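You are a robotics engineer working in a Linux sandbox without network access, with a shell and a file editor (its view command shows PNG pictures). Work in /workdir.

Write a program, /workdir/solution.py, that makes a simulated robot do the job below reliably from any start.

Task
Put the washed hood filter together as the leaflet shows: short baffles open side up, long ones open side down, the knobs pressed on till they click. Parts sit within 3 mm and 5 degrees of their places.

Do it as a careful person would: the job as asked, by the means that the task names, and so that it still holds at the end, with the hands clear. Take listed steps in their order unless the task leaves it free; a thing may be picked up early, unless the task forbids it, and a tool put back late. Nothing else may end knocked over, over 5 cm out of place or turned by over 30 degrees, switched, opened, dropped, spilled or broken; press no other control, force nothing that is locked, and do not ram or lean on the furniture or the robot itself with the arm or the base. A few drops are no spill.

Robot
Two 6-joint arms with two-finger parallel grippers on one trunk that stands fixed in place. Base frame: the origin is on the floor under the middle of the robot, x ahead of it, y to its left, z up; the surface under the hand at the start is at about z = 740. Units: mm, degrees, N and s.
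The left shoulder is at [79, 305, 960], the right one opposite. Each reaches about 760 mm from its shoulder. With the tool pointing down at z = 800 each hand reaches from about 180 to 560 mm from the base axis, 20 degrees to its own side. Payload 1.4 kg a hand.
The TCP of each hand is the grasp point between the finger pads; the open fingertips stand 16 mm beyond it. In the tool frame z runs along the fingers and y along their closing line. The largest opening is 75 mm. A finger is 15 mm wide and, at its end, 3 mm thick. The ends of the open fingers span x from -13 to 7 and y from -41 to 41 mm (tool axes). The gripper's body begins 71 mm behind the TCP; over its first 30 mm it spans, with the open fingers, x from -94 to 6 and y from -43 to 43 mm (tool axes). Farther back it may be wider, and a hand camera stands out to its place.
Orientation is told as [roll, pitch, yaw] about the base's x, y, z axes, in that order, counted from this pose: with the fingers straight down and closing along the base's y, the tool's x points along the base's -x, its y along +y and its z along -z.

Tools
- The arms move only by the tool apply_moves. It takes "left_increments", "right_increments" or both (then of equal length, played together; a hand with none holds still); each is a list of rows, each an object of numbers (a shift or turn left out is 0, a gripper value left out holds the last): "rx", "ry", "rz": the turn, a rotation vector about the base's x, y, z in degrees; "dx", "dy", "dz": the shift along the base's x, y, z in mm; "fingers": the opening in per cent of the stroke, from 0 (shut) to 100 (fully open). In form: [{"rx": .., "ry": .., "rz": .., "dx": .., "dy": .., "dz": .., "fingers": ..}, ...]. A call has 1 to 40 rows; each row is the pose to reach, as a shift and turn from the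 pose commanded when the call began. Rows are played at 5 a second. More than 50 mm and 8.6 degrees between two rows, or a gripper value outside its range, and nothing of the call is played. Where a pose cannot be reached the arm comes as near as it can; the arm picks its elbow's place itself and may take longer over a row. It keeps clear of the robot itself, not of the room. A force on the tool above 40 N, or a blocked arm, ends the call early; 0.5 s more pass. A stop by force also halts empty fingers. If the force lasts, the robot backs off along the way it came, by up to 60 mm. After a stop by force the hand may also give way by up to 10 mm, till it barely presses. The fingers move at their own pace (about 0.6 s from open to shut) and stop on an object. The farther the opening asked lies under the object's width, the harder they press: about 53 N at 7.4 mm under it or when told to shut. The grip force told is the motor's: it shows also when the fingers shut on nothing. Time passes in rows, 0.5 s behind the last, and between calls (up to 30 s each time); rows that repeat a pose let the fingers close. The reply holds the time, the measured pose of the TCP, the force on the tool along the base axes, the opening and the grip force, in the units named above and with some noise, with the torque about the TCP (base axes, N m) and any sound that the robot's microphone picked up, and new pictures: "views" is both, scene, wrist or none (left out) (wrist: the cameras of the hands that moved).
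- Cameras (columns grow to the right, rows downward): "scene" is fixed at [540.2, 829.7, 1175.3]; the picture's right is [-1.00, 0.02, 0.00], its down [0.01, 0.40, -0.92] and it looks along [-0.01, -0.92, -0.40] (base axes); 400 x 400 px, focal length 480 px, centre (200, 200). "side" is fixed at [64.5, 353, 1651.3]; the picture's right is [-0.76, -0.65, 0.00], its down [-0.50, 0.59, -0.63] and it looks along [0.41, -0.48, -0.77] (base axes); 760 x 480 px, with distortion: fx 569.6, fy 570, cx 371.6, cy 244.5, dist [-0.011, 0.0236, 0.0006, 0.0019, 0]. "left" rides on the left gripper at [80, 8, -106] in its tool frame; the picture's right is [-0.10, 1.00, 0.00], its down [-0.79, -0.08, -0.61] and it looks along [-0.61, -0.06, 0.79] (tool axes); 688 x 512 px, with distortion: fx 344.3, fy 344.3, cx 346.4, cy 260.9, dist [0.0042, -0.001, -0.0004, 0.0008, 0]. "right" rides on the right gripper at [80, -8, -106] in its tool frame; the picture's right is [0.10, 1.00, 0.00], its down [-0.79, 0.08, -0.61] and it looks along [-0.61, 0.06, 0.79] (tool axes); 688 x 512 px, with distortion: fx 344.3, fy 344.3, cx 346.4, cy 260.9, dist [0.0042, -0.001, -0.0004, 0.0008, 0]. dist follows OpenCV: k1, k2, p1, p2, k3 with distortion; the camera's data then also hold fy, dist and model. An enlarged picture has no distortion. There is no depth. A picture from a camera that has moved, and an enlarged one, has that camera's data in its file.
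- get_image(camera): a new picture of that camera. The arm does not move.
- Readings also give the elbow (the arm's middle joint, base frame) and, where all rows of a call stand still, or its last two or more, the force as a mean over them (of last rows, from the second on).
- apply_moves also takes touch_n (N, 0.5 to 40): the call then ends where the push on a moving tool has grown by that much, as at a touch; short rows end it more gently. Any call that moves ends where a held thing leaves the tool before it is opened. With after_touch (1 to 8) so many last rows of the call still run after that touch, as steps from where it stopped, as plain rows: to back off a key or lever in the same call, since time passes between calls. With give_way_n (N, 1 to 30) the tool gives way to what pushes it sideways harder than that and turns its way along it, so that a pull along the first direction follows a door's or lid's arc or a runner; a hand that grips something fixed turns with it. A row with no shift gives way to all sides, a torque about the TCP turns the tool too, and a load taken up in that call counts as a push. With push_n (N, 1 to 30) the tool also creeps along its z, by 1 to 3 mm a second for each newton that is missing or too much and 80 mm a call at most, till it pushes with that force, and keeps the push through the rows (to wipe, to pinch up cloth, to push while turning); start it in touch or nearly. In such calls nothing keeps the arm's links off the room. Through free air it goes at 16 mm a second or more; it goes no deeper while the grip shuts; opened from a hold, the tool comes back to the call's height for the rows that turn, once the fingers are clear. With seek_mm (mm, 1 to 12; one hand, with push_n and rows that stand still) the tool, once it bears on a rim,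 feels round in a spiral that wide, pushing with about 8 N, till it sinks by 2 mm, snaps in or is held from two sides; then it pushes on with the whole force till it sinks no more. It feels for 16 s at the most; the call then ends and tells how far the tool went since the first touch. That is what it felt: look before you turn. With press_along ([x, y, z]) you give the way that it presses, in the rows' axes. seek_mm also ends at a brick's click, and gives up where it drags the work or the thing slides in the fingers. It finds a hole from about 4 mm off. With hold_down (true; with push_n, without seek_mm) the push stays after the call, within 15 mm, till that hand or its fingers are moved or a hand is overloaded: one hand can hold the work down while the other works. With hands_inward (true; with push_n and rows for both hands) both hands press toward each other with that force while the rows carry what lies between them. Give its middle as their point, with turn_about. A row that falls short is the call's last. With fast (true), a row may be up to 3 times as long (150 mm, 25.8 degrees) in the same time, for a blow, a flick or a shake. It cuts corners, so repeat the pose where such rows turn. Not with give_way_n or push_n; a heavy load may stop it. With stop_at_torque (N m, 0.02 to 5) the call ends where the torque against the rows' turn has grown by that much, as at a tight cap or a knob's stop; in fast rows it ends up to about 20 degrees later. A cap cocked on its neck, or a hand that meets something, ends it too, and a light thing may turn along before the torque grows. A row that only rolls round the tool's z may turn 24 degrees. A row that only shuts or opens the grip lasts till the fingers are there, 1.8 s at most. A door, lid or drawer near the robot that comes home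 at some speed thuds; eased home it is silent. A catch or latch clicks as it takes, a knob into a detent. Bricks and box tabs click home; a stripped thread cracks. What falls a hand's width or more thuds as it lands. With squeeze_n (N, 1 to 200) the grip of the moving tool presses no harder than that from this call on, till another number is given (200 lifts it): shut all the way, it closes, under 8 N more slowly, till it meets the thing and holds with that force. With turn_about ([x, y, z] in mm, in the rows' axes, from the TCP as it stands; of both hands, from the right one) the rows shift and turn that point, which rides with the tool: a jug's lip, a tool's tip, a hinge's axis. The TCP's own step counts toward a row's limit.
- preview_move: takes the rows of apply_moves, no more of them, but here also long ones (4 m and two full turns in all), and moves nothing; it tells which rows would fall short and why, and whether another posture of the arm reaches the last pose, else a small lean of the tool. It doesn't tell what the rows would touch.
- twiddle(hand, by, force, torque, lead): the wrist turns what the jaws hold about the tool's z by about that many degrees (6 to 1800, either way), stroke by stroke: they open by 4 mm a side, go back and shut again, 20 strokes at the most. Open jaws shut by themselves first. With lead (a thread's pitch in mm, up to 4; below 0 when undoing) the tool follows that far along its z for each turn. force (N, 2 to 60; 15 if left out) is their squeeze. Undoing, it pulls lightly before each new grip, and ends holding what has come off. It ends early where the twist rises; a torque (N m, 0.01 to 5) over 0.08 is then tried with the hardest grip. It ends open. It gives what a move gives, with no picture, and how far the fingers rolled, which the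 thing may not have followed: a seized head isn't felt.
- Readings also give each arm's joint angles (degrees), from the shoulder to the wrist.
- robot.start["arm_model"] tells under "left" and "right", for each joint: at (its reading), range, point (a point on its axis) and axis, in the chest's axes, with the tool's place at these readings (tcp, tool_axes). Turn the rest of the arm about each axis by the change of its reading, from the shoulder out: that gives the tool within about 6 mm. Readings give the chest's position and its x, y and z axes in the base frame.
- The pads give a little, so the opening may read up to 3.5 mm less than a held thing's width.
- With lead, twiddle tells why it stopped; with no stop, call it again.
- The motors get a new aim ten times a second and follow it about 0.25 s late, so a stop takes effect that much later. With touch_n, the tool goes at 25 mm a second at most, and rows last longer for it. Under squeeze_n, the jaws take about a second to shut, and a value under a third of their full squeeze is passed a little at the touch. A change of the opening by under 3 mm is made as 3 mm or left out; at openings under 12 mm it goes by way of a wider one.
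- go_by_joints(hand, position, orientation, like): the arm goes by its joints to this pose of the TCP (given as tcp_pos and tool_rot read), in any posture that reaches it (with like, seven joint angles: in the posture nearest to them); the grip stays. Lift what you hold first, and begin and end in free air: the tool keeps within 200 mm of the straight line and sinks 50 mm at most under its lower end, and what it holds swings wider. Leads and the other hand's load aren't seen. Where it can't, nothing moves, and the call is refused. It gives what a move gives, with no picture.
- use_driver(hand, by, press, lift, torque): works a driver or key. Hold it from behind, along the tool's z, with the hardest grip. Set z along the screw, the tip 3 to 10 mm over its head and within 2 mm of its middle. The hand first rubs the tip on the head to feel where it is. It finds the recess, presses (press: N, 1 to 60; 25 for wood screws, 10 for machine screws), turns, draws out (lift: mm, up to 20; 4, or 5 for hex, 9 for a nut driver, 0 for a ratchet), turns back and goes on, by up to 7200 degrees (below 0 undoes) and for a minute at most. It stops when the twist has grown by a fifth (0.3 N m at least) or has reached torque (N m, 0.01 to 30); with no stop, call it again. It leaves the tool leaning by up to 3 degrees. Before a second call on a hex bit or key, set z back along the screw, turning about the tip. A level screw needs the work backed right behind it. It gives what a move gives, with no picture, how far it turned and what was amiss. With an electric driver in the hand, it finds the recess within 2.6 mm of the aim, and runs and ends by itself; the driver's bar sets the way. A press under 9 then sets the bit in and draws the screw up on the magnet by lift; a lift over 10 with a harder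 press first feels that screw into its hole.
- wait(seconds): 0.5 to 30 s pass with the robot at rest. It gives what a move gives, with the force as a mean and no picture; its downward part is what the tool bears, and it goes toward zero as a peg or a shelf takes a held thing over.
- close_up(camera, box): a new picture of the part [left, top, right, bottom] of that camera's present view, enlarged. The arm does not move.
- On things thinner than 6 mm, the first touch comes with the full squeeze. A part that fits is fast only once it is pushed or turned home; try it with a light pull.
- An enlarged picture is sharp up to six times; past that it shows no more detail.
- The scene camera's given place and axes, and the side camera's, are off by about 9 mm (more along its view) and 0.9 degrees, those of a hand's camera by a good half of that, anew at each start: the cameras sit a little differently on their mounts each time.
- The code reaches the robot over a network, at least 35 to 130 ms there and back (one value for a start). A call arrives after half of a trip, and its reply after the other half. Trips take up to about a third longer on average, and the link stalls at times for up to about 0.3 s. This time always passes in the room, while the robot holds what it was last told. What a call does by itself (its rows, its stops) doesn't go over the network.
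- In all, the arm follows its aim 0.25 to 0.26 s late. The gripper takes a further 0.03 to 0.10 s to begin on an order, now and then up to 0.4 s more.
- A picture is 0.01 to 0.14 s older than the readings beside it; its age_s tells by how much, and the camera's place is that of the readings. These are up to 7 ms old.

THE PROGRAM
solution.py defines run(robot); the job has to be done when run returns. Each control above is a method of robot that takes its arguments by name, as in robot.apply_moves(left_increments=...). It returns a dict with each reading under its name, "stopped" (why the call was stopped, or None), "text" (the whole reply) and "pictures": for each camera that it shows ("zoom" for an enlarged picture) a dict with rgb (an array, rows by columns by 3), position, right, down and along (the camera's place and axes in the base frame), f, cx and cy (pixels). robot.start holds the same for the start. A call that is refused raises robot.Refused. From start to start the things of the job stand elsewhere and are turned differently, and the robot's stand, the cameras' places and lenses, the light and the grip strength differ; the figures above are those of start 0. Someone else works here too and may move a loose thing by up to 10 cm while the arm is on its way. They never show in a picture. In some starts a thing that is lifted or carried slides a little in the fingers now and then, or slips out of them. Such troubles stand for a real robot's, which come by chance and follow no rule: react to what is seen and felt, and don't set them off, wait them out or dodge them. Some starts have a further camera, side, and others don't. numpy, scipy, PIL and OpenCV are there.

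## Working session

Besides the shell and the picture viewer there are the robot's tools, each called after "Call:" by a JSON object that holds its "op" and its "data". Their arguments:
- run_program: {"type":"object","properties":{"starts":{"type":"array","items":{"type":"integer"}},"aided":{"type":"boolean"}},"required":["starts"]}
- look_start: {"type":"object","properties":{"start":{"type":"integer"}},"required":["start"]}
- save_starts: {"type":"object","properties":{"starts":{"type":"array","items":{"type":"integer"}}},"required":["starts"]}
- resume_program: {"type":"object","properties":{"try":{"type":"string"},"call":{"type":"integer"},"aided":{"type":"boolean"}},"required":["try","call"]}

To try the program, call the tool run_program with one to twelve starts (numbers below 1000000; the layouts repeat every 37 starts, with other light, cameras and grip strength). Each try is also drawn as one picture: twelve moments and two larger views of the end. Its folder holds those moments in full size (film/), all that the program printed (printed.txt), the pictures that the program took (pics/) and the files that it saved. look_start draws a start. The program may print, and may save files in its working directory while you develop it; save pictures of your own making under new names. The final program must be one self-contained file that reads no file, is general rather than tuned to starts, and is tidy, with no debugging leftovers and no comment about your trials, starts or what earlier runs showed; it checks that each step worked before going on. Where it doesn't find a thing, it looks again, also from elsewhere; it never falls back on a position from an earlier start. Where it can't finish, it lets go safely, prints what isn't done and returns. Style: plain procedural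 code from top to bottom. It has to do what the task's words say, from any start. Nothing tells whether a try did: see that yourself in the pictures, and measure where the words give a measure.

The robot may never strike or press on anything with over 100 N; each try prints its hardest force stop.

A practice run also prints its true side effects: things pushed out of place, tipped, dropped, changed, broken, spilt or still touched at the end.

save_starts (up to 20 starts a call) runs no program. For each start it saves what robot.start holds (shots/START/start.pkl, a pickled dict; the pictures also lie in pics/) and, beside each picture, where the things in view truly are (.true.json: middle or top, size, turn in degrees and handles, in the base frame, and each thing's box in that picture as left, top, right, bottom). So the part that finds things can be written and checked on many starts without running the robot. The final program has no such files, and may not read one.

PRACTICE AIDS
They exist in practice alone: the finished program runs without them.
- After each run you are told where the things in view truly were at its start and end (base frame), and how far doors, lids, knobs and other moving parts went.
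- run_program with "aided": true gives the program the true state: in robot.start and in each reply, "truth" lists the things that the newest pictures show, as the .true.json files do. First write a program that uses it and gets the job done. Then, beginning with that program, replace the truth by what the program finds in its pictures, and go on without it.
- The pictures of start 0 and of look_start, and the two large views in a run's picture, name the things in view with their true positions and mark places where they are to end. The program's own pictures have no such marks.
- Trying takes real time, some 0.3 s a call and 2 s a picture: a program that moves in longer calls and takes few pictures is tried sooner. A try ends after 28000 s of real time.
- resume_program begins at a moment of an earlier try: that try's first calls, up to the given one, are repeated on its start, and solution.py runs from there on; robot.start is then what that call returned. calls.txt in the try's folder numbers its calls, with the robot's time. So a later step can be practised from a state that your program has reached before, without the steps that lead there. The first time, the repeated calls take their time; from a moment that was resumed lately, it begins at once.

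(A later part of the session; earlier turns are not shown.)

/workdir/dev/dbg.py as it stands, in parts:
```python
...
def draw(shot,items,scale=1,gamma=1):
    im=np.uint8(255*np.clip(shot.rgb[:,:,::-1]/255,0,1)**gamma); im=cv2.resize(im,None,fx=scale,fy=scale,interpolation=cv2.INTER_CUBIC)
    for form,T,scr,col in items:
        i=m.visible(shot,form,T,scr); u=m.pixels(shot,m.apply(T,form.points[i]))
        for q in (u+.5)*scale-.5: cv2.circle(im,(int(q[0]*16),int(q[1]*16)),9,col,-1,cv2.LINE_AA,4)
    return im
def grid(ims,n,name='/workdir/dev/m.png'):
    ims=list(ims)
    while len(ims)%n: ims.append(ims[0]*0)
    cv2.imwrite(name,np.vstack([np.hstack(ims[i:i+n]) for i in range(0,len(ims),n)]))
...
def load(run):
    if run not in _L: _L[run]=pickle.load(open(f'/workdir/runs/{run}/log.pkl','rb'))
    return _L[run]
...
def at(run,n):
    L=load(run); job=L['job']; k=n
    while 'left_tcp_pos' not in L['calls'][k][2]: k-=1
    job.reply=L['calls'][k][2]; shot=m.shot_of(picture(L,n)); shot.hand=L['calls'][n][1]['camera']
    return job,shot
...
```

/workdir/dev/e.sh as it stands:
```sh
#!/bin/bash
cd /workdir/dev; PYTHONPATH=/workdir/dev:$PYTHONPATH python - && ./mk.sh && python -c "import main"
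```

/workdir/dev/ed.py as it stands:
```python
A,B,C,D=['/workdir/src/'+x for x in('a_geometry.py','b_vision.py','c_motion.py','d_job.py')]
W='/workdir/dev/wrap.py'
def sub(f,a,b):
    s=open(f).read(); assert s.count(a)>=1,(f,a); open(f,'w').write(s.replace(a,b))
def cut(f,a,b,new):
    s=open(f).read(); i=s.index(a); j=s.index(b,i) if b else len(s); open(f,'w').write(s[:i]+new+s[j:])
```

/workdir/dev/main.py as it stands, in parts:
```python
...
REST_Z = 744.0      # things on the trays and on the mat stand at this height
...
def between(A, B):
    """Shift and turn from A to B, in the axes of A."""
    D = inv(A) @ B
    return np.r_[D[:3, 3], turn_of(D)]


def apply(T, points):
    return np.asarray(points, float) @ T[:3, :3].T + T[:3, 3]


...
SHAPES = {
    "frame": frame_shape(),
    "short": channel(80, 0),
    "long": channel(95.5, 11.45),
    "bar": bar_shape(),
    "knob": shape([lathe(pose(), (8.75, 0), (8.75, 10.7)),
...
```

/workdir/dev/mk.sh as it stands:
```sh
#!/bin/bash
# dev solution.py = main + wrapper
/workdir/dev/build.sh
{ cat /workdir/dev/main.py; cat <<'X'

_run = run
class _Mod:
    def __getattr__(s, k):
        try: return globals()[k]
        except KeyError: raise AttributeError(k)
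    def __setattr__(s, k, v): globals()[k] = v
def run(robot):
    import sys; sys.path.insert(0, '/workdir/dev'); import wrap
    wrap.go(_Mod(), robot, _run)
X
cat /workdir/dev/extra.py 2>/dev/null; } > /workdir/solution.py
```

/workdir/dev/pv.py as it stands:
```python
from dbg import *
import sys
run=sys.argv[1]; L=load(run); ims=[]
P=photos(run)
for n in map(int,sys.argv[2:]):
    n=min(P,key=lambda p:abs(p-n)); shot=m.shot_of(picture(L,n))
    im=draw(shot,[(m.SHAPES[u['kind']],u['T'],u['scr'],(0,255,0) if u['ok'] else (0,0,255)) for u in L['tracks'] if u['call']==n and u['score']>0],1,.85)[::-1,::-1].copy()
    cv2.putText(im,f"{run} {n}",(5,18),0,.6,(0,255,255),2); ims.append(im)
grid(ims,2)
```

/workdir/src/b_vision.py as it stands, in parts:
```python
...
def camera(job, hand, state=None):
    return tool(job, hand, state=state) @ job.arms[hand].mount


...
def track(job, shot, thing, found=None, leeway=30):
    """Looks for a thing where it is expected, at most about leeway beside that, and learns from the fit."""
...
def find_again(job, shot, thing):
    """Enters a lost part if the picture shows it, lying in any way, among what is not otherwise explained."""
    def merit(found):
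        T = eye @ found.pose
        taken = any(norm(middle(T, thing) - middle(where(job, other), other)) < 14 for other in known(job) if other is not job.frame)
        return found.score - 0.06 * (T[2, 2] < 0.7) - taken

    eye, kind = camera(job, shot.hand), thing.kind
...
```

```bash
cd /workdir/dev; cat > fa.py <<'X'
# replay find_again at a photo
from dbg import *
import sys
def restore(run,n):
    L=load(run); job,shot=at(run,n); S=pickle.loads(L['snaps'][n]); job.state=S['state']
    if S['cov'] is not None: job.covariance=np.float64(S['cov'])
    for t,d in zip(job.things,S['things']): vars(t).update(d); t.form=m.SHAPES[t.kind]
    return job,shot
if __name__=='__main__':
    ims=[]
    for a in sys.argv[1:]:
        run,n=a.split(':'); n=int(n); job,shot=restore(run,n); m.track(job,shot,job.frame)
        th=[t for t in job.things if t.lost][0]; F=m.fit; R=[]
        def fit(*a,**k): r=F(*a,**k); R.append((r,a)); return r
        m.fit=fit; t0=time.time(); m.find_again(job,shot,th); m.fit=F; eye=m.camera(job,shot.hand)
        print(a,th.kind,'clarity',round(job.arms[shot.hand].clarity,2),'lost',th.lost,m.between(np.eye(4),th.pose).round(),round(time.time()-t0,1))
        for r,a in sorted(R,key=lambda r:-r[0].score)[:5]: print('   ',round(r.score,2),m.between(np.eye(4),eye@r.pose).round(),round((eye@r.pose)[2,2],2))
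        ims.append(draw(shot,[(th.form,m.inv(eye)@th.pose,[],(0,0,255) if th.lost else (0,255,0))])[::-1,::-1].copy())
    grid(ims,2)
X
python fa.py 013_start1:150 013_start5:167 013_start14:169
```

```text
013_start1:150 short clarity 0.69 lost False [ 683.  278.  747. -125.  127.   -0.] 2.0
    0.85 [ 683.  278.  747. -125.  127.   -0.] -1.0
    0.79 [569. 288. 745.  -0.  -1.  87.] 1.0
    0.79 [569. 288. 745.  -0.  -1.  87.] 1.0
    0.75 [575. 288. 748. 129. 123.   5.] -1.0
    0.6 [585. 284. 742. -72. -68.  66.] -0.03
013_start5:167 short clarity 0.68 lost False [645. 360. 761.  71. -70. -68.] 1.7
    0.84 [645. 360. 761.  71. -70. -68.] -0.04
    0.8 [632. 359. 760. -68.  67. -69.] 0.04
    0.78 [ 648.  359.  752. -103.  101.  -39.] -0.73
    0.59 [652. 356. 743.   7.  -4. -88.] 0.99
    0.0 [569. 359. 743.   1.  -1. -88.] 1.0
013_start14:169 short clarity 0.65 lost False [577. 477. 762.  77. -60. -58.] 1.7
    0.8 [577. 477. 762.  77. -60. -58.] -0.04
    0.74 [567. 473. 760. -73.  58. -58.] 0.03
    0.74 [ 581.  479.  752. -114.   91.  -35.] -0.76
    0.71 [590. 483. 740.  34. -27. -73.] 0.76
    0.12 [537. 463. 756.   0.  -1. -77.] 1.0
```

View /workdir/dev/m.png

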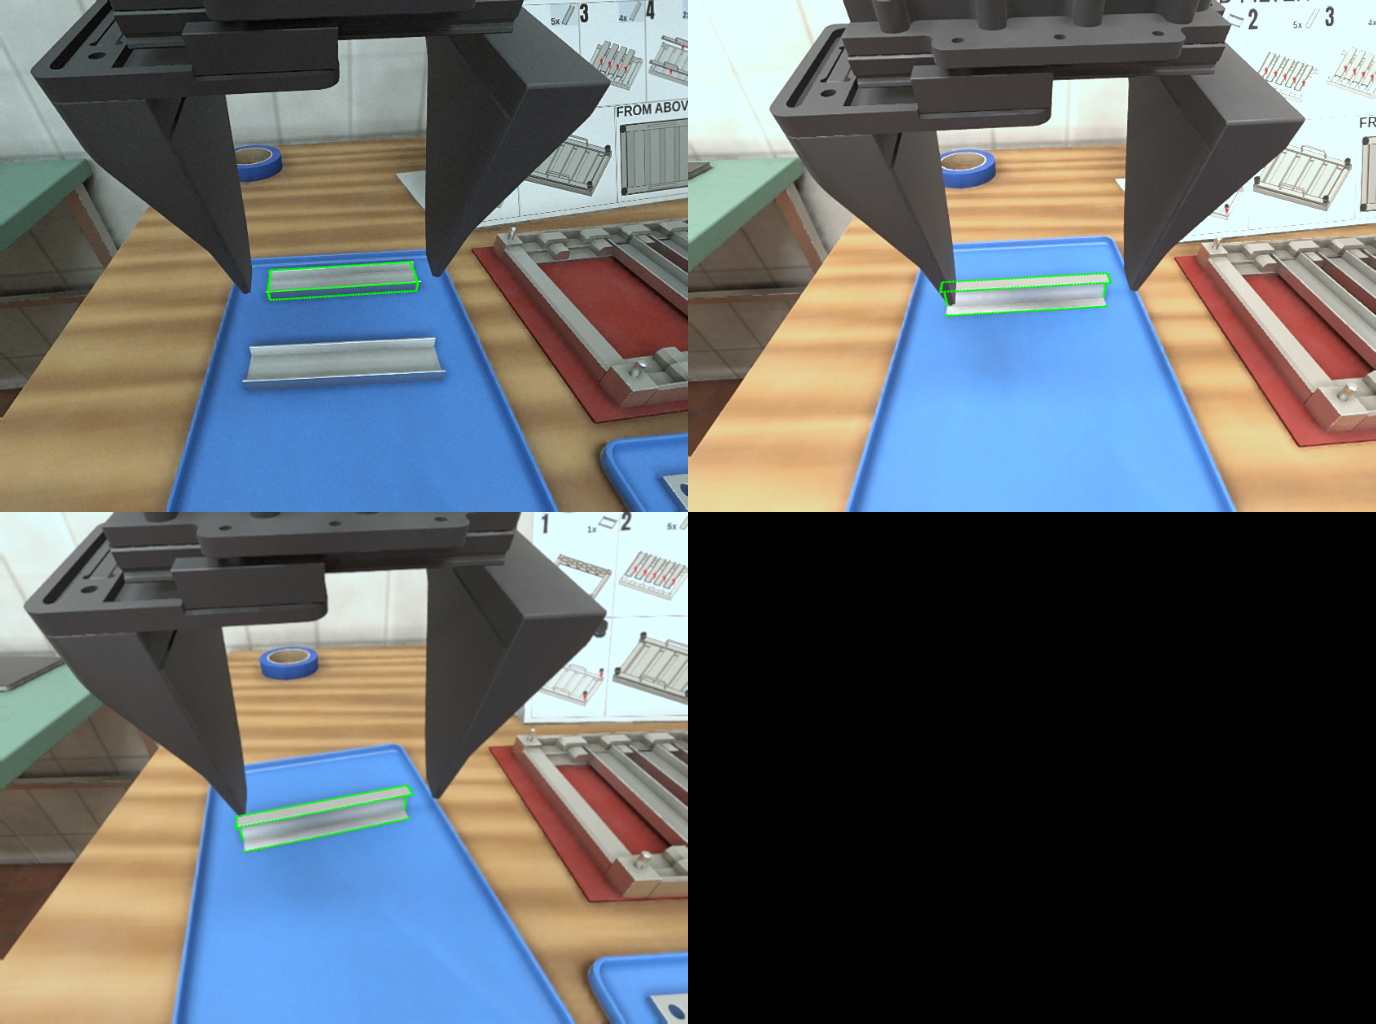

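```bash
cd /workdir/dev; ./e.sh <<'X'
from ed import *
sub(B,'''        return found.score - 0.06 * (T[2, 2] < 0.7) - taken
''','''        sunk = max(0, REST_Z - 2 - apply(T, thing.form.corners)[:, 2].min())
        return found.score - 0.06 * (T[2, 2] < 0.7) - 0.03 * sunk - taken
''')
X
python fa.py 013_start1:150 | head -1
```

```text
013_start1:150 short clarity 0.69 lost False [569. 288. 745.  -0.  -1.  87.] 1.9
```

Call:
{"op": "run_program", "data": {"starts": [0,1,5,7,9,11,14,18], "aided": true}}

```text
start 0: the program ran to its end; ended at 769 s after 511 calls; force stops 0; side effects: none; picture: runs/015_start0/film.png
truly, at the start (base frame, mm): filter frame middle [577.0, -62.0, 763.0], turned -90.0 degrees; short baffle middle [380.0, 278.0, 750.0], turned 2.0 degrees; short baffle middle [443.0, 284.0, 750.0], turned 0.0 degrees; short baffle middle [506.0, 281.0, 750.0], turned 2.0 degrees; short baffle middle [569.0, 287.0, 750.0], turned 0.0 degrees; short baffle middle [632.0, 284.0, 750.0], turned 2.0 degrees; long baffle middle [448.0, -390.0, 750.0], turned -13.0 degrees; long baffle middle [510.0, -400.0, 750.0], turned -11.0 degrees; long baffle middle [571.0, -417.0, 750.0], turned -13.0 degrees; long baffle middle [634.0, -426.0, 750.0], turned -11.0 degrees; clamp bar middle [356.0, -54.0, 762.0], turned -85.0 degrees; clamp bar middle [404.0, -50.0, 762.0], turned -85.0 degrees; black snap knob middle [404.0, -296.0, 754.0], turned -102.0 degrees; black snap knob middle [392.0, -349.0, 754.0], turned -102.0 degrees; black snap knob middle [381.0, -402.0, 754.0], turned -102.0 degrees; black snap knob middle [370.0, -454.0, 754.0], turned -102.0 degrees
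truly, at the end (base frame, mm): filter frame middle [577.0, -61.0, 763.0], turned -90.0 degrees; short baffle middle [577.0, -165.0, 754.0], turned 90.0 degrees; short baffle middle [577.0, -113.0, 754.0], turned 90.0 degrees; short baffle middle [577.0, -61.0, 754.0], turned 90.0 degrees; short baffle middle [577.0, -9.0, 754.0], turned 90.0 degrees; short baffle middle [577.0, 42.0, 754.0], turned 90.0 degrees; long baffle middle [578.0, 16.0, 760.0], turned 90.0 degrees; long baffle middle [578.0, -36.0, 760.0], turned 90.0 degrees; long baffle middle [577.0, -88.0, 760.0], turned -90.0 degrees; long baffle middle [577.0, -139.0, 760.0], turned 90.0 degrees; clamp bar middle [665.0, -62.0, 785.0], turned -90.0 degrees; clamp bar middle [489.0, -61.0, 785.0], turned -90.0 degrees; black snap knob middle [489.0, -193.0, 784.0], turned -89.0 degrees; black snap knob middle [666.0, -193.0, 784.0], turned -133.0 degrees; black snap knob middle [489.0, 71.0, 784.0], turned -74.0 degrees; black snap knob middle [666.0, 71.0, 784.0], turned -74.0 degrees
The filter is assembled.
res +++++++++++++++ calls 511 real 1621 in calls 1408 cpu 139

start 1: the program ran to its end; ended at 758 s after 507 calls; force stops 0; side effects: none; picture: runs/015_start1/film.png
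truly, at the start (base frame, mm): filter frame middle [614.0, -60.0, 763.0], turned -90.0 degrees; short baffle middle [424.0, 283.0, 750.0], turned -2.0 degrees; short baffle middle [487.0, 283.0, 750.0], turned -4.0 degrees; short baffle middle [550.0, 275.0, 750.0], turned -2.0 degrees; short baffle middle [613.0, 276.0, 750.0], turned -4.0 degrees; short baffle middle [675.0, 268.0, 750.0], turned -2.0 degrees; long baffle middle [488.0, -382.0, 750.0], turned -2.0 degrees; long baffle middle [551.0, -379.0, 750.0], turned 0.0 degrees; long baffle middle [614.0, -384.0, 750.0], turned -2.0 degrees; long baffle middle [677.0, -381.0, 750.0], turned 0.0 degrees; clamp bar middle [405.0, -47.0, 762.0], turned -92.0 degrees; clamp bar middle [453.0, -49.0, 762.0], turned -92.0 degrees; black snap knob middle [427.0, -298.0, 754.0], turned -91.0 degrees; black snap knob middle [426.0, -352.0, 754.0], turned -91.0 degrees; black snap knob middle [425.0, -406.0, 754.0], turned -91.0 degrees; black snap knob middle [424.0, -460.0, 754.0], turned -91.0 degrees
truly, at the end (base frame, mm): filter frame middle [615.0, -60.0, 763.0], turned -90.0 degrees; short baffle middle [615.0, -163.0, 754.0], turned -90.0 degrees; short baffle middle [615.0, -112.0, 754.0], turned -90.0 degrees; short baffle middle [614.0, -60.0, 754.0], turned -89.0 degrees; short baffle middle [614.0, -8.0, 754.0], turned -90.0 degrees; short baffle middle [613.0, 44.0, 754.0], turned 90.0 degrees; long baffle middle [614.0, 19.0, 760.0], turned 91.0 degrees; long baffle middle [615.0, -33.0, 760.0], turned 90.0 degrees; long baffle middle [616.0, -86.0, 760.0], turned 91.0 degrees; long baffle middle [615.0, -137.0, 760.0], turned 91.0 degrees; clamp bar middle [702.0, -60.0, 785.0], turned -90.0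 degrees; clamp bar middle [527.0, -61.0, 785.0], turned -90.0 degrees; black snap knob middle [527.0, -192.0, 784.0], turned -75.0 degrees; black snap knob middle [704.0, -191.0, 784.0], turned -16.0 degrees; black snap knob middle [525.0, 72.0, 784.0], turned 0.0 degrees; black snap knob middle [702.0, 73.0, 784.0], turned -1.0 degrees
The filter is assembled.
res +++++++++++++++ calls 507 real 1516 in calls 1323 cpu 138

start 5: the program ran to its end; ended at 752 s after 516 calls; force stops 0; side effects: none; picture: runs/015_start5/film.png
truly, at the start (base frame, mm): filter frame middle [598.0, 8.0, 763.0], turned -89.0 degrees; short baffle middle [445.0, 352.0, 750.0], turned 1.0 degrees; short baffle middle [508.0, 357.0, 750.0], turned -1.0 degrees; short baffle middle [571.0, 353.0, 750.0], turned 1.0 degrees; short baffle middle [634.0, 358.0, 750.0], turned -1.0 degrees; short baffle middle [697.0, 354.0, 750.0], turned 1.0 degrees; long baffle middle [446.0, -359.0, 750.0], turned -16.0 degrees; long baffle middle [508.0, -371.0, 750.0], turned -14.0 degrees; long baffle middle [568.0, -391.0, 750.0], turned -16.0 degrees; long baffle middle [630.0, -403.0, 750.0], turned -14.0 degrees; clamp bar middle [364.0, 35.0, 762.0], turned -84.0 degrees; clamp bar middle [412.0, 40.0, 762.0], turned -84.0 degrees; black snap knob middle [407.0, -262.0, 754.0], turned -105.0 degrees; black snap knob middle [393.0, -314.0, 754.0], turned -105.0 degrees; black snap knob middle [379.0, -366.0, 754.0], turned -105.0 degrees; black snap knob middle [365.0, -419.0, 754.0], turned -105.0 degrees
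truly, at the end (base frame, mm): filter frame middle [599.0, 9.0, 763.0], turned -89.0 degrees; short baffle middle [600.0, -95.0, 754.0], turned -89.0 degrees; short baffle middle [599.0, -43.0, 754.0], turned -89.0 degrees; short baffle middle [598.0, 8.0, 754.0], turned -89.0 degrees; short baffle middle [598.0, 60.0, 754.0], turned -89.0 degrees; short baffle middle [596.0, 113.0, 754.0], turned -89.0 degrees; long baffle middle [597.0, 86.0, 760.0], turned -89.0 degrees; long baffle middle [597.0, 34.0, 760.0], turned -89.0 degrees; long baffle middle [599.0, -18.0, 760.0], turned -89.0 degrees; long baffle middle [599.0, -69.0, 760.0], turned -89.0 degrees; clamp bar middle [686.0, 9.0, 785.0], turned -89.0 degrees; clamp bar middle [510.0, 7.0, 785.0], turned -89.0 degrees; black snap knob middle [512.0, -125.0, 784.0], turned -89.0 degrees; black snap knob middle [689.0, -122.0, 784.0], turned -150.0 degrees; black snap knob middle [508.0, 139.0, 784.0], turned -102.0 degrees; black snap knob middle [685.0, 142.0, 784.0], turned -58.0 degrees
The filter is assembled.
res +++++++++++++++ calls 516 real 1622 in calls 1443 cpu 138

start 7: the program ran to its end; ended at 697 s after 445 calls; force stops 0; side effects: none; picture: runs/015_start7/film.png
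truly, at the start (base frame, mm): filter frame middle [592.0, 51.0, 763.0], turned -101.0 degrees; short baffle middle [386.0, 398.0, 750.0], turned 6.0 degrees; short baffle middle [448.0, 407.0, 750.0], turned 4.0 degrees; short baffle middle [511.0, 409.0, 750.0], turned 6.0 degrees; short baffle middle [574.0, 418.0, 750.0], turned 4.0 degrees; short baffle middle [637.0, 420.0, 750.0], turned 6.0 degrees; long baffle middle [433.0, -319.0, 750.0], turned 2.0 degrees; long baffle middle [495.0, -311.0, 750.0], turned 4.0 degrees; long baffle middle [558.0, -312.0, 750.0], turned 2.0 degrees; long baffle middle [621.0, -304.0, 750.0], turned 4.0 degrees; clamp bar middle [350.0, 39.0, 762.0], turned -88.0 degrees; clamp bar middle [398.0, 41.0, 762.0], turned -88.0 degrees; black snap knob middle [365.0, -240.0, 754.0], turned -87.0 degrees; black snap knob middle [368.0, -293.0, 754.0], turned -87.0 degrees; black snap knob middle [371.0, -347.0, 754.0], turned -87.0 degrees; black snap knob middle [374.0, -401.0, 754.0], turned -87.0 degrees
truly, at the end (base frame, mm): filter frame middle [593.0, 51.0, 763.0], turned -101.0 degrees; short baffle middle [573.0, -50.0, 754.0], turned -101.0 degrees; short baffle middle [583.0, 1.0, 754.0], turned -101.0 degrees; short baffle middle [594.0, 51.0, 754.0], turned -101.0 degrees; short baffle middle [603.0, 102.0, 754.0], turned -101.0 degrees; short baffle middle [612.0, 153.0, 754.0], turned -101.0 degrees; long baffle middle [608.0, 128.0, 760.0], turned 79.0 degrees; long baffle middle [598.0, 77.0, 760.0], turned 79.0 degrees; long baffle middle [587.0, 25.0, 760.0], turned 79.0 degrees; long baffle middle [579.0, -26.0, 760.0], turned 79.0 degrees; clamp bar middle [679.0, 34.0, 785.0], turned -101.0 degrees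; clamp bar middle [507.0, 67.0, 785.0], turned -101.0 degrees; black snap knob middle [705.0, 164.0, 784.0], turned -52.0 degrees; black snap knob middle [531.0, 197.0, 784.0], turned -37.0 degrees; black snap knob middle [655.0, -95.0, 784.0], turned -111.0 degrees; black snap knob middle [481.0, -62.0, 784.0], turned -36.0 degrees
The filter is assembled.
res +++++++++++++++ calls 445 real 1379 in calls 1215 cpu 116

start 9: the program ran to its end; ended at 761 s after 507 calls; force stops 0; side effects: none; picture: runs/015_start9/film.png
truly, at the start (base frame, mm): filter frame middle [564.0, 42.0, 763.0], turned -90.0 degrees; short baffle middle [485.0, 417.0, 750.0], turned -3.0 degrees; short baffle middle [548.0, 417.0, 750.0], turned -5.0 degrees; short baffle middle [611.0, 408.0, 750.0], turned -3.0 degrees; short baffle middle [674.0, 408.0, 750.0], turned -5.0 degrees; short baffle middle [737.0, 400.0, 750.0], turned -3.0 degrees; long baffle middle [461.0, -301.0, 750.0], turned -13.0 degrees; long baffle middle [524.0, -310.0, 750.0], turned -11.0 degrees; long baffle middle [585.0, -327.0, 750.0], turned -13.0 degrees; long baffle middle [647.0, -335.0, 750.0], turned -11.0 degrees; clamp bar middle [350.0, 74.0, 762.0], turned -91.0 degrees; clamp bar middle [398.0, 73.0, 762.0], turned -91.0 degrees; black snap knob middle [417.0, -207.0, 754.0], turned -102.0 degrees; black snap knob middle [406.0, -260.0, 754.0], turned -102.0 degrees; black snap knob middle [395.0, -313.0, 754.0], turned -102.0 degrees; black snap knob middle [384.0, -365.0, 754.0], turned -102.0 degrees
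truly, at the end (base frame, mm): filter frame middle [564.0, 42.0, 763.0], turned -90.0 degrees; short baffle middle [566.0, -61.0, 754.0], turned -90.0 degrees; short baffle middle [564.0, -10.0, 754.0], turned -90.0 degrees; short baffle middle [564.0, 42.0, 754.0], turned -90.0 degrees; short baffle middle [563.0, 94.0, 754.0], turned -90.0 degrees; short baffle middle [563.0, 146.0, 754.0], turned -89.0 degrees; long baffle middle [564.0, 121.0, 760.0], turned -90.0 degrees; long baffle middle [564.0, 68.0, 760.0], turned -90.0 degrees; long baffle middle [565.0, 16.0, 760.0], turned -90.0 degrees; long baffle middle [565.0, -36.0, 760.0], turned -90.0 degrees; clamp bar middle [653.0, 44.0, 785.0], turned -90.0 degrees; clamp bar middle [476.0, 42.0, 785.0], turned -89.0 degrees; black snap knob middle [417.0, -207.0, 754.0], turned -102.0 degrees; black snap knob middle [406.0, -260.0, 754.0], turned -102.0 degrees; black snap knob middle [395.0, -313.0, 754.0], turned -102.0 degrees; black snap knob middle [371.0, 86.0, 754.0], turned -45.0 degrees
^
  File "/workdir/dev/wrap.py", line 27, in g
    r=f(*a,**k)
  File "solution.py", line 1299, in fill
    plan = route(job, thing, start, place) if start[2, 2] > 0.7 else righting_plan(job, thing)
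                                                                     ~~~~~~~~~~~~~^^^^^^^^^^^^
  File "solution.py", line 970, in righting_plan
    turns = [(0, pose())] + [(6, turn) for turn in TIPPED[kind][:-1:2]] * (start[2, 2] < -0.7)
                            ~~~~~~~~~~~~~~~~~~~~~~~~~~~~~~~~~~~~~~~~~~~~^~~~~~~~~~~~~~~~~~~~~~
TypeError: can't multiply sequence by non-int of type 'numpy.bool'

res +++++++++++ calls 507 real 1520 in calls 1297 cpu 162

start 11: the program ran to its end; ended at 766 s after 497 calls; force stops 0; side effects: none; picture: runs/015_start11/film.png
truly, at the start (base frame, mm): filter frame middle [604.0, 31.0, 763.0], turned -86.0 degrees; short baffle middle [370.0, 383.0, 750.0], turned 0.0 degrees; short baffle middle [433.0, 386.0, 750.0], turned -2.0 degrees; short baffle middle [496.0, 380.0, 750.0], turned 0.0 degrees; short baffle middle [559.0, 383.0, 750.0], turned -2.0 degrees; short baffle middle [622.0, 377.0, 750.0], turned 0.0 degrees; long baffle middle [461.0, -280.0, 750.0], turned 2.0 degrees; long baffle middle [524.0, -272.0, 750.0], turned 4.0 degrees; long baffle middle [587.0, -272.0, 750.0], turned 2.0 degrees; long baffle middle [649.0, -264.0, 750.0], turned 4.0 degrees; clamp bar middle [340.0, 47.0, 762.0], turned -89.0 degrees; clamp bar middle [388.0, 48.0, 762.0], turned -89.0 degrees; black snap knob middle [393.0, -201.0, 754.0], turned -87.0 degrees; black snap knob middle [396.0, -255.0, 754.0], turned -87.0 degrees; black snap knob middle [400.0, -309.0, 754.0], turned -87.0 degrees; black snap knob middle [403.0, -362.0, 754.0], turned -87.0 degrees
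truly, at the end (base frame, mm): filter frame middle [605.0, 30.0, 763.0], turned -86.0 degrees; short baffle middle [611.0, -73.0, 754.0], turned -87.0 degrees; short baffle middle [608.0, -21.0, 754.0], turned -86.0 degrees; short baffle middle [604.0, 30.0, 754.0], turned -86.0 degrees; short baffle middle [601.0, 82.0, 754.0], turned -86.0 degrees; short baffle middle [598.0, 135.0, 754.0], turned -86.0 degrees; long baffle middle [601.0, 108.0, 760.0], turned 93.0 degrees; long baffle middle [604.0, 57.0, 760.0], turned 94.0 degrees; long baffle middle [607.0, 5.0, 760.0], turned -86.0 degrees; long baffle middle [609.0, -48.0, 760.0], turned 94.0 degrees; clamp bar middle [694.0, 36.0, 785.0], turned -86.0 degrees; clamp bar middle [517.0, 24.0, 785.0], turned -87.0 degrees; black snap knob middle [685.0, 168.0, 784.0], turned -38.0 degrees; black snap knob middle [508.0, 157.0, 784.0], turned -40.0 degrees; black snap knob middle [702.0, -96.0, 784.0], turned -10.0 degrees; black snap knob middle [525.0, -107.0, 784.0], turned -53.0 degrees
The filter is assembled.
res +++++++++++++++ calls 497 real 1590 in calls 1379 cpu 137

start 14: the program ran to its end; ended at 763 s after 494 calls; force stops 0; side effects: none; picture: runs/015_start14/film.png
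truly, at the start (base frame, mm): filter frame middle [623.0, 96.0, 763.0], turned -89.0 degrees; short baffle middle [423.0, 432.0, 750.0], turned 12.0 degrees; short baffle middle [484.0, 448.0, 750.0], turned 10.0 degrees; short baffle middle [547.0, 456.0, 750.0], turned 12.0 degrees; short baffle middle [608.0, 472.0, 750.0], turned 10.0 degrees; short baffle middle [670.0, 480.0, 750.0], turned 12.0 degrees; long baffle middle [504.0, -270.0, 750.0], turned 2.0 degrees; long baffle middle [567.0, -263.0, 750.0], turned 4.0 degrees; long baffle middle [630.0, -264.0, 750.0], turned 2.0 degrees; long baffle middle [692.0, -257.0, 750.0], turned 4.0 degrees; clamp bar middle [394.0, 121.0, 762.0], turned -88.0 degrees; clamp bar middle [442.0, 123.0, 762.0], turned -88.0 degrees; black snap knob middle [437.0, -191.0, 754.0], turned -87.0 degrees; black snap knob middle [439.0, -245.0, 754.0], turned -87.0 degrees; black snap knob middle [442.0, -299.0, 754.0], turned -87.0 degrees; black snap knob middle [445.0, -353.0, 754.0], turned -87.0 degrees
truly, at the end (base frame, mm): filter frame middle [613.0, 93.0, 763.0], turned -89.0 degrees; short baffle middle [615.0, -12.0, 754.0], turned -89.0 degrees; short baffle middle [614.0, 40.0, 754.0], turned -89.0 degrees; short baffle middle [613.0, 93.0, 754.0], turned -89.0 degrees; short baffle middle [613.0, 145.0, 754.0], turned -89.0 degrees; short baffle middle [611.0, 196.0, 754.0], turned -89.0 degrees; long baffle middle [611.0, 171.0, 760.0], turned -89.0 degrees; long baffle middle [614.0, 118.0, 760.0], turned -89.0 degrees; long baffle middle [613.0, 66.0, 760.0], turned -89.0 degrees; long baffle middle [615.0, 15.0, 760.0], turned -89.0 degrees; clamp bar middle [702.0, 95.0, 785.0], turned -89.0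 degrees; clamp bar middle [526.0, 91.0, 785.0], turned -89.0 degrees; black snap knob middle [699.0, 226.0, 784.0], turned -40.0 degrees; black snap knob middle [522.0, 223.0, 784.0], turned -25.0 degrees; black snap knob middle [442.0, -299.0, 754.0], turned -87.0 degrees; black snap knob middle [445.0, -353.0, 754.0], turned -87.0 degrees
Not done: a part (knob) could not be put in its place; the steps after it are left undone.
res +++++++++++++- calls 494 real 1493 in calls 1297 cpu 140

start 18: the program ran to its end; ended at 919 s after 626 calls; force stops 0; side effects: none; picture: runs/015_start18/film.png
truly, at the start (base frame, mm): filter frame middle [587.0, 82.0, 763.0], turned -104.0 degrees; short baffle middle [361.0, 430.0, 750.0], turned 4.0 degrees; short baffle middle [423.0, 438.0, 750.0], turned 2.0 degrees; short baffle middle [486.0, 437.0, 750.0], turned 4.0 degrees; short baffle middle [549.0, 445.0, 750.0], turned 2.0 degrees; short baffle middle [612.0, 445.0, 750.0], turned 4.0 degrees; long baffle middle [463.0, -235.0, 750.0], turned -5.0 degrees; long baffle middle [526.0, -235.0, 750.0], turned -3.0 degrees; long baffle middle [589.0, -244.0, 750.0], turned -5.0 degrees; long baffle middle [652.0, -244.0, 750.0], turned -3.0 degrees; clamp bar middle [343.0, 92.0, 762.0], turned -92.0 degrees; clamp bar middle [391.0, 90.0, 762.0], turned -92.0 degrees; black snap knob middle [405.0, -148.0, 754.0], turned -94.0 degrees; black snap knob middle [402.0, -202.0, 754.0], turned -94.0 degrees; black snap knob middle [398.0, -256.0, 754.0], turned -94.0 degrees; black snap knob middle [395.0, -310.0, 754.0], turned -94.0 degrees
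truly, at the end (base frame, mm): filter frame middle [588.0, 82.0, 763.0], turned -104.0 degrees; short baffle middle [563.0, -19.0, 754.0], turned -104.0 degrees; short baffle middle [576.0, 31.0, 754.0], turned -103.0 degrees; short baffle middle [587.0, 81.0, 754.0], turned -104.0 degrees; short baffle middle [601.0, 131.0, 754.0], turned -104.0 degrees; short baffle middle [612.0, 182.0, 754.0], turned -104.0 degrees; long baffle middle [607.0, 158.0, 760.0], turned -104.0 degrees; long baffle middle [595.0, 107.0, 760.0], turned -104.0 degrees; long baffle middle [582.0, 56.0, 760.0], turned -104.0 degrees; long baffle middle [569.0, 5.0, 760.0], turned -104.0 degrees; clamp bar middle [674.0, 61.0, 785.0], turned -104.0 degrees; clamp bar middle [503.0, 102.0, 785.0], turned -104.0 degrees; black snap knob middle [471.0, -26.0, 784.0], turned -92.0 degrees; black snap knob middle [643.0, -68.0, 784.0], turned -48.0 degrees; black snap knob middle [534.0, 231.0, 784.0], turned -48.0 degrees; black snap knob middle [705.0, 189.0, 784.0], turned 12.0 degrees
The filter is assembled.
res +++++++++++++++ calls 626 real 2011 in calls 1779 cpu 157
```

```bash
cd /workdir; cp dev/main.py dev/main_015.py; grep -n -A22 " drag .*frame" runs/015_start14/trace.txt | cut -c1-150 | grep -v "#"; echo; grep -n -A40 "FILL knob" runs/015_start9/trace.txt | cut -c1-150 | head -40; for s in 0 1 5 7 9 11 14 18; do echo $s $(grep -c "STOP" runs/015_start$s/trace.txt) trim $(grep -c TRIM runs/015_start$s/trace.txt) tilt $(grep -c TILT runs/015_start$s/trace.txt) lowF $(grep -c "lowered False" runs/015_start$s/trace.txt) prF $(grep -c "pressed False" runs/015_start$s/trace.txt) pickF $(grep -c "picked False" runs/015_start$s/trace.txt) search $(grep -c SEARCH runs/015_start$s/trace.txt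) drags $(grep -c " drag " runs/015_start$s/trace.txt) picks $(grep -c " pick " runs/015_start$s/trace.txt) NO $(grep -c " NO " runs/015_start$s/trace.txt); done
```

```text
52:  26  drag left frame0 at [611.5 105.5 743.4] by [-20.   -0.5   0.1] price 0.9
54-  31     settle n=2 [-0.5 -0.7  0.1]
56-  35     settle n=3 [-0.7  0.4  0.1]
57-  38     force [-4.  -0.1  0. ] at [544.  103.8 768.3] off [ 9.5 -0.9  2.2] F=[-1.9, 4.0, -0.8]
58-  39     force [-8.  -0.2  0. ] at [542.8 102.6 768.4] off [10.8 -2.1  2.2] F=[9.0, 0.7, 0.5]
59-  40     force [-12.   -0.3   0.1] at [541.6 100.9 767.4] off [10.8 -3.7  1.3] F=[8.9, 2.1, 3.6]
60-  41     force [-16.   -0.4   0.1] at [535.9  98.3 767.6] off [ 6.4 -6.3  1.4] F=[12.2, -0.6, 5.0]
61-  42     force [-16.   -0.4   0.1] at [531.   95.5 768. ] off [ 7.3 -8.9  1.8] F=[7.5, 3.1, 3.2]
62-  43     force [0 0 0] at [535.3  98.7 771.2] off [4.3 3.2 3.2] F=[9.0, -3.2, -2.2]
63-  44  SEARCH frame0 near [593.1 106.5 743.5]
65-  46   FOUND True [601.5 104.5 743.   -0.2   0.5   2. ]
66-  46 FILL short [   0.  -104.1    3.5] t=125
67-  46  pick left short1 at [406.6 439.7 744. ] up=1.00 g=[ 31.3 -16.2  20.8] z=[-5.7  0.  -8.2] price 1.7
69-  51     settle n=3 [0.2 0.1 1.2]
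71-  54     settle n=2 [-0.3 -0.3 -0.4]
72-  55   picked True w=0.8
73-  55  put_in short1 to [   0.  -104.1    3.5]

525: 477 FILL knob [ 88.7 132.2  28.2] t=685
526- 477  pick right knob14 at [ 377.  -370.4  744. ] up=1.00 g=[-2.3  0.6 20.6] z=[ 3.3 -0.9 -9.4] price 3.4
527- 480      #328 r frame0 ok 0.60 [ 0.6 -2.7 -0.5 -0.  -0.  -0.1]
528- 480      #329 r knob14 ok 0.77 [ 1.3  1.4 -0.   0.1  0.4  0. ]
529- 481     settle n=1 [0.2 0.9 0.1]
530- 482      #330 r frame0 ok 0.59 [-0.7  1.4 -0.2  0.1 -0.1  0.2]
531- 482      #331 r knob14 ok 0.80 [-0.1  0.3 -0.   0.   0.4 -0. ]
532- 484     settle n=2 [ 0.5 -0.5  0.1]
533- 485   picked True w=20.5
534- 485  put_by knob14 to [348.8   9.7 744. ]
535- 487      #332 r frame0 ok 0.71 [ 0.3 -0.9 -0.2 -0.1 -0.2 -0. ]
536- 487      #333 r knob14* ok 0.74 [-1.1  0.   1.6  0.   0.8 -0. ]
537- 489     force [ 0  0 -3] at [348.6   8.3 765. ] off [-0.  -0.3 -0.2] F=[-0.5, 0.9, 4.7]
538- 489    lowered True [ 0.7 -0.6  1.8] F=[-0.5, 0.9, 4.7]
539- 492      #334 r frame0 ok 0.72 [ 0.8 -2.2  0.9  0.1  0.1 -0.2]
540- 492      #335 r knob14 ok 0.82 [ 1.1  3.9  0.7  0.5  1.  -0. ]
541- 492   put [-217.1  -24.2   -1.    -0.3   -0.2   43.5] lost=False holder=None
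542- 492  pick left knob14 at [347.8  12.6 744.2] up=1.00 g=[ 0.   4.3 19.5] z=[-0.  -6.2 -7.9] price 1.1
543- 495      #336 l frame0 ok 0.67 [-2.1 -3.1  0.5  0.   0.1 -0.2]
544- 495      #337 l knob14 NO 0.00 [ 1.  -0.3 -0.1 -0.  -0.  -0. ]
545- 495   picked False w=41.9
546- 495  SEARCH knob14 near [347.5  12.8 744.2]
547- 497      #338 l frame0 ok 0.73 [-2.9  0.7 -2.4  0.1  0.4 -0.1]
548- 497      #339 l knob14 ok 0.87 new
549- 497   FOUND True [645.3 -18.  741.3  -1.9   1.   -0.1]
550- 497  pick right knob14 at [645.3 -18.  741.3] up=1.00 g=[-4.2 -2.4 19. ] z=[ 6.   3.5 -7.2] price 37.6
551- 500      #340 r frame0 ok 0.72 [-1.5  1.2  1.1 -0.  -0.2  0.2]
552- 500      #341 r knob14 NO 0.43 [ 2.5 -1.7 -0.3 -0.9 -3.9 -0. ]
553- 500   picked False w=42.6
554- 500  SEARCH knob14 near [645.3 -18.1 741.3]
555- 502      #342 r frame0 ok 0.79 [-0.1 -0.   0.4 -0.  -0.1 -0.2]
556- 502      #343 r knob14 ok 0.82 new
557- 502   FOUND True [649.1  38.8 744.3   4.9  -8.7  -0.1]
558- 502  pick left knob14 at [649.1  38.8 744.3] up=0.98 g=[-3.   3.  19.5] z=[ 4.4 -4.4 -7.9] price 32.1
559- 505      #344 l frame0 ok 0.73 [-0.6  0.2 -0.5 -0.1 -0.3 -0.2]
560- 505      #345 l knob14 NO 0.00 [0. 0. 0. 0. 0. 0.]
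561- 505   picked False w=41.9
562- 505  SEARCH knob14 near [649.1  38.8 744.3]
563- 507      #346 l frame0 ok 0.84 [-1.1  0.4  0.9 -0.1 -0.1 -0. ]
564- 507      #347 l knob14 ok 0.86 new
0 0 trim 0 tilt 0 lowF 3 prF 0 pickF 1 search 5 drags 3 picks 19 NO 3
1 0 trim 2 tilt 0 lowF 3 prF 1 pickF 0 search 6 drags 5 picks 18 NO 1
5 1 trim 2 tilt 0 lowF 12 prF 0 pickF 0 search 5 drags 3 picks 18 NO 2
7 0 trim 0 tilt 0 lowF 2 prF 0 pickF 0 search 3 drags 2 picks 17 NO 0
9 0 trim 6 tilt 0 lowF 7 prF 0 pickF 3 search 11 drags 7 picks 16 NO 3
11 0 trim 0 tilt 0 lowF 4 prF 1 pickF 1 search 5 drags 3 picks 18 NO 1
14 0 trim 4 tilt 0 lowF 3 prF 0 pickF 0 search 6 drags 5 picks 15 NO 2
18 0 trim 2 tilt 0 lowF 10 prF 2 pickF 0 search 5 drags 2 picks 18 NO 7
```

```bash
cd /workdir/dev; python pv.py 015_start9 492 495 497 502
```

```text
(no output)
```

View /workdir/dev/m.png

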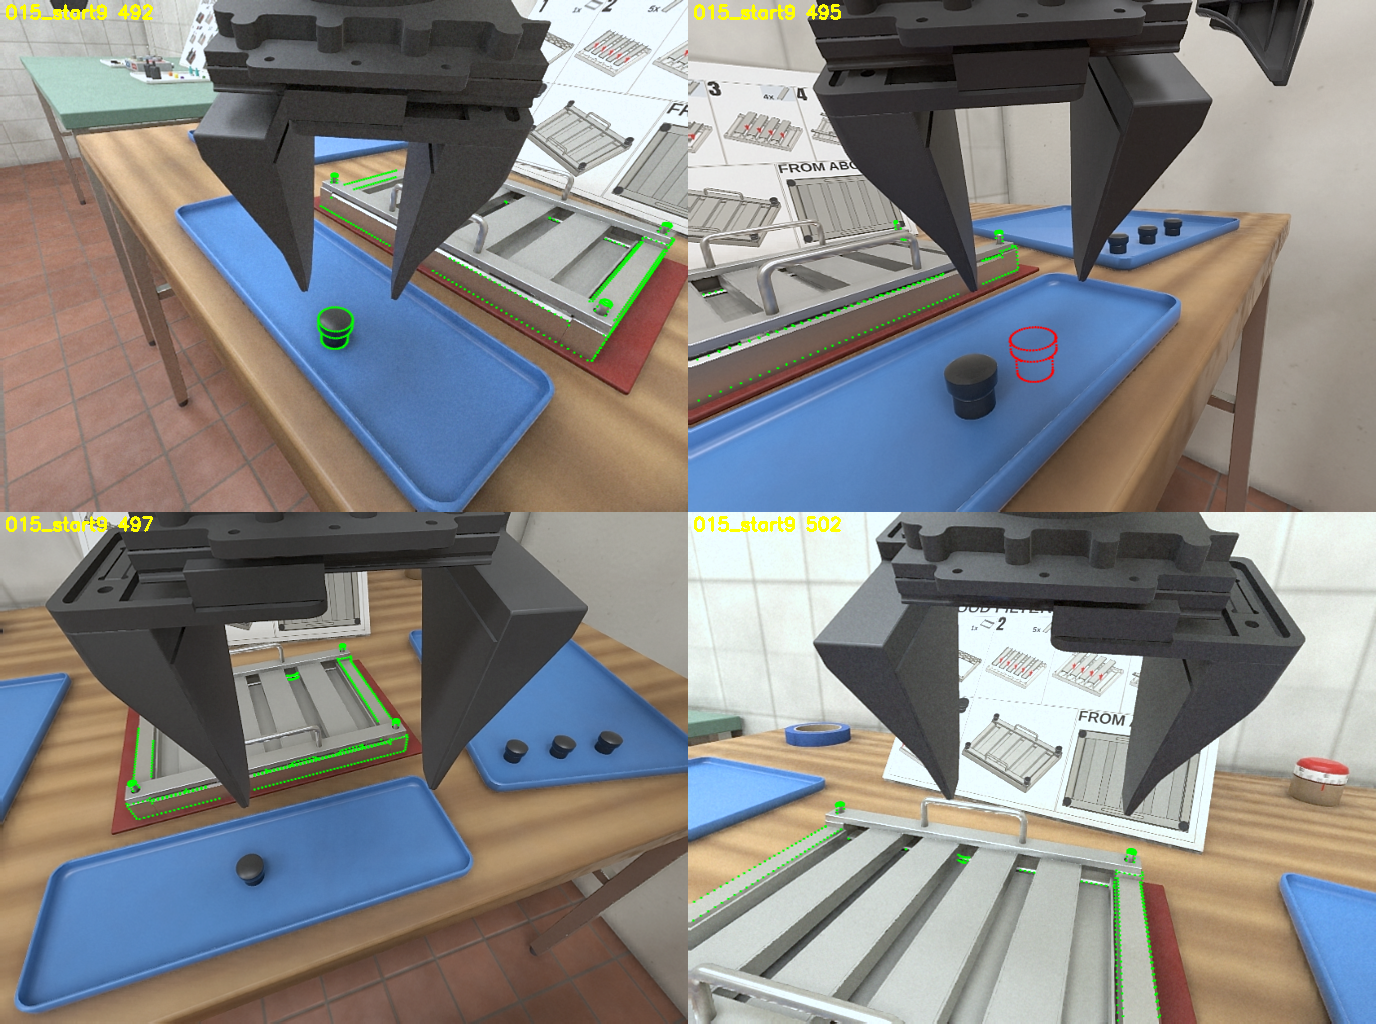

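```bash
cd /workdir; for s in 0 1 5 7 9 11 14 18; do echo == $s; grep "put_in\|lowered False\|pressed False\|STOP\|picked False\|holder=[lr]\|lost=True" runs/015_start$s/trace.txt | awk '/put_in/{p=$0;next}{if(p)print p; p=""; print}' | cut -c1-110 | sed 's/  */ /g'; done
```

```text
== 0
 28 picked False w=21.5
 195 put_in long6 to [-0. 78.1 9.6]
 205 lowered False [ 0.6 0.3 11.5] F=[2.0, 1.3, -0.9]
 222 put_in long8 to [-0. 26. 9.6]
 238 lowered False [-0.8 0.1 10. ] F=[7.8, 5.2, -1.6]
 317 put_in bar11 to [88.7 0. 22.7]
 335 lowered False [ 2.5 0.7 14.7] F=[5.2, 3.3, -1.7]
== 1
 73 put_in short5 to [ 0. 52.1 3.5]
 80 lowered False [ 1.1 -4.8 13. ] F=[0.2, 0.3, -1.2]
 205 put_in long6 to [ 0. 78.1 9.6]
 212 lowered False [ 1.4 5. 14.7] F=[6.1, 4.9, -2.3]
 266 put_in long9 to [ 0. -26. 9.6]
 273 lowered False [0.7 1.4 9.5] F=[-4.6, -2.4, -2.6]
 471 put_in knob15 to [ -88.7 -132.2 28.2]
 486 pressed False [-3.4 0.7 11.7] F=[2.2, 0.7, -0.9]
== 5
 67 put_in short5 to [ 0. -52.1 3.5]
 68 STOP stopped in row 11 (left hand): the held thing left the tool; the commanded pose is now the measur
 68 put [-14.3 198.7 68. -2.5 5. 54.4] lost=False holder=left
 191 put_in long7 to [-0. 26. 9.6]
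 208 lowered False [ 5.5 1.4 11.5] F=[-6.7, -5.4, -0.4]
 215 lowered False [ 3.9 1.5 12. ] F=[-7.0, -5.3, 0.0]
 234 put_in long8 to [ -0. -26. 9.6]
 241 lowered False [ 0.6 2.1 10.9] F=[8.1, 5.6, -2.7]
 248 lowered False [ 1.1 -2. 12. ] F=[-0.8, 0.4, -1.3]
 257 lowered False [-0.6 -0.6 10.6] F=[5.1, 4.1, 0.2]
 266 lowered False [-0.8 -0.1 11.5] F=[-3.0, -2.9, -2.0]
 295 put_in long9 to [ 0. -78.1 9.6]
 303 lowered False [6.4 2.4 8.4] F=[0.9, 0.0, -1.2]
 310 lowered False [-0.4 1.3 14. ] F=[-5.1, -3.9, -1.9]
 316 lowered False [-0.4 -0.2 11.7] F=[-8.7, -4.4, -0.7]
 323 lowered False [ 2.3 0.4 12.6] F=[-9.7, -5.2, -1.1]
 343 put_in bar11 to [88.7 0. 22.7]
 352 lowered False [ 5. 1.9 16.9] F=[7.3, 5.5, -4.4]
 361 lowered False [ 4.1 1.1 16. ] F=[-0.6, -0.4, -2.8]
== 7
 170 put_in long6 to [ 0. 78.1 9.6]
 177 lowered False [ 1.7 2.5 11.8] F=[0.1, -0.9, -1.9]
 212 put_in long7 to [ 0. 26. 9.6]
 219 lowered False [ 5.7 -1.7 10.1] F=[-1.8, 1.0, -0.5]
== 9
 119 put_in short3 to [ 0. 52.1 3.5]
 128 lowered False [ 7.5 -5. 14. ] F=[-8.0, 3.5, -1.6]
 210 put_in short2 to [ 0. 104.1 3.5]
 216 lowered False [-0.8 -0.4 13.8] F=[0.8, 0.4, -1.9]
 330 put_in long8 to [ 0. -78.1 9.6]
 337 lowered False [ 0.1 -0.1 12. ] F=[-1.4, -0.9, -3.0]
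 352 lowered False [-0.6 0.1 10.5] F=[2.6, 1.7, -0.8]
 381 put_in bar11 to [88.7 -0. 22.7]
 402 lowered False [ 6.2 -2. 17.8] F=[-3.7, 2.6, -2.7]
 411 lowered False [ 0.9 -2.3 16.6] F=[2.9, -2.4, -2.0]
 424 lowered False [ 7. -2.3 16.8] F=[-4.3, 1.8, -2.7]
 455 put_in bar10 to [-88.7 0. 22.7]
 495 picked False w=41.9
 500 picked False w=42.6
 505 picked False w=41.9
== 11
 74 put_in short2 to [ 0. -52.1 3.5]
 94 picked False w=21.8
 193 put_in long6 to [-0. 78.1 9.6]
 200 lowered False [ 2.4 0.9 10.7] F=[-0.9, 0.1, -2.4]
 219 put_in long8 to [ 0. 26. 9.6]
 235 lowered False [ 0.9 -0.6 10.4] F=[8.4, 6.5, -1.3]
 245 lowered False [ 0.9 0.1 10.7] F=[3.5, 2.2, -1.2]
 252 lowered False [-1.3 2. 10.2] F=[-8.2, -7.5, -0.9]
 419 put_in knob13 to [-88.7 132.2 28.2]
 436 pressed False [-2.7 0.4 9.2] F=[-1.0, 0.0, -0.4]
== 14
 227 put_in long6 to [-0. 78.1 9.6]
 234 lowered False [ 0.9 -0.2 11.2] F=[-1.3, 0.6, -2.2]
 241 lowered False [ 0.4 -1.7 11.7] F=[-9.3, 2.8, 1.5]
 249 lowered False [-1.6 4.9 7.1] F=[3.3, -1.8, -2.9]
== 18
 67 put_in short2 to [ 0. -52.1 3.5]
 76 lowered False [ 8.8 -5.6 16.4] F=[-3.9, 3.3, -2.0]
 92 put_in short4 to [-0. -0. 3.5]
 107 lowered False [11.3 -6. 17.4] F=[1.6, -1.0, -3.1]
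 114 lowered False [11. -5.3 14.5] F=[-9.6, 4.0, -0.1]
 219 put_in long7 to [ -0. -78.1 9.6]
 226 lowered False [ 1. 3.6 12.2] F=[9.7, 6.9, -2.8]
 265 put_in long7 to [ 0. 26. 9.6]
 277 lowered False [-1.9 -2.2 10.9] F=[2.6, -1.3, -1.1]
 291 lowered False [ 7.6 -3.5 9.8] F=[-1.4, 2.0, -3.1]
 304 lowered False [ 0.6 0.1 11.4] F=[-2.2, 0.0, -1.8]
 398 put_in bar10 to [88.7 0. 22.7]
 419 lowered False [ 5.5 0.5 15.2] F=[-8.7, 2.4, -0.1]
 428 lowered False [ 2.5 -0.3 14.7] F=[4.5, -1.8, -2.0]
 437 lowered False [ 4.3 -6.1 14.8] F=[6.0, -2.5, -2.1]
 527 put_in knob12 to [-88.7 132.2 28.2]
 544 pressed False [ 0.2 -1.2 2.6] F=[0.1, -0.2, -3.7]
 594 put_in knob14 to [ -88.7 -132.2 28.2]
 606 pressed False [-2.2 0.2 10.5] F=[-1.7, -1.9, -0.4]
```

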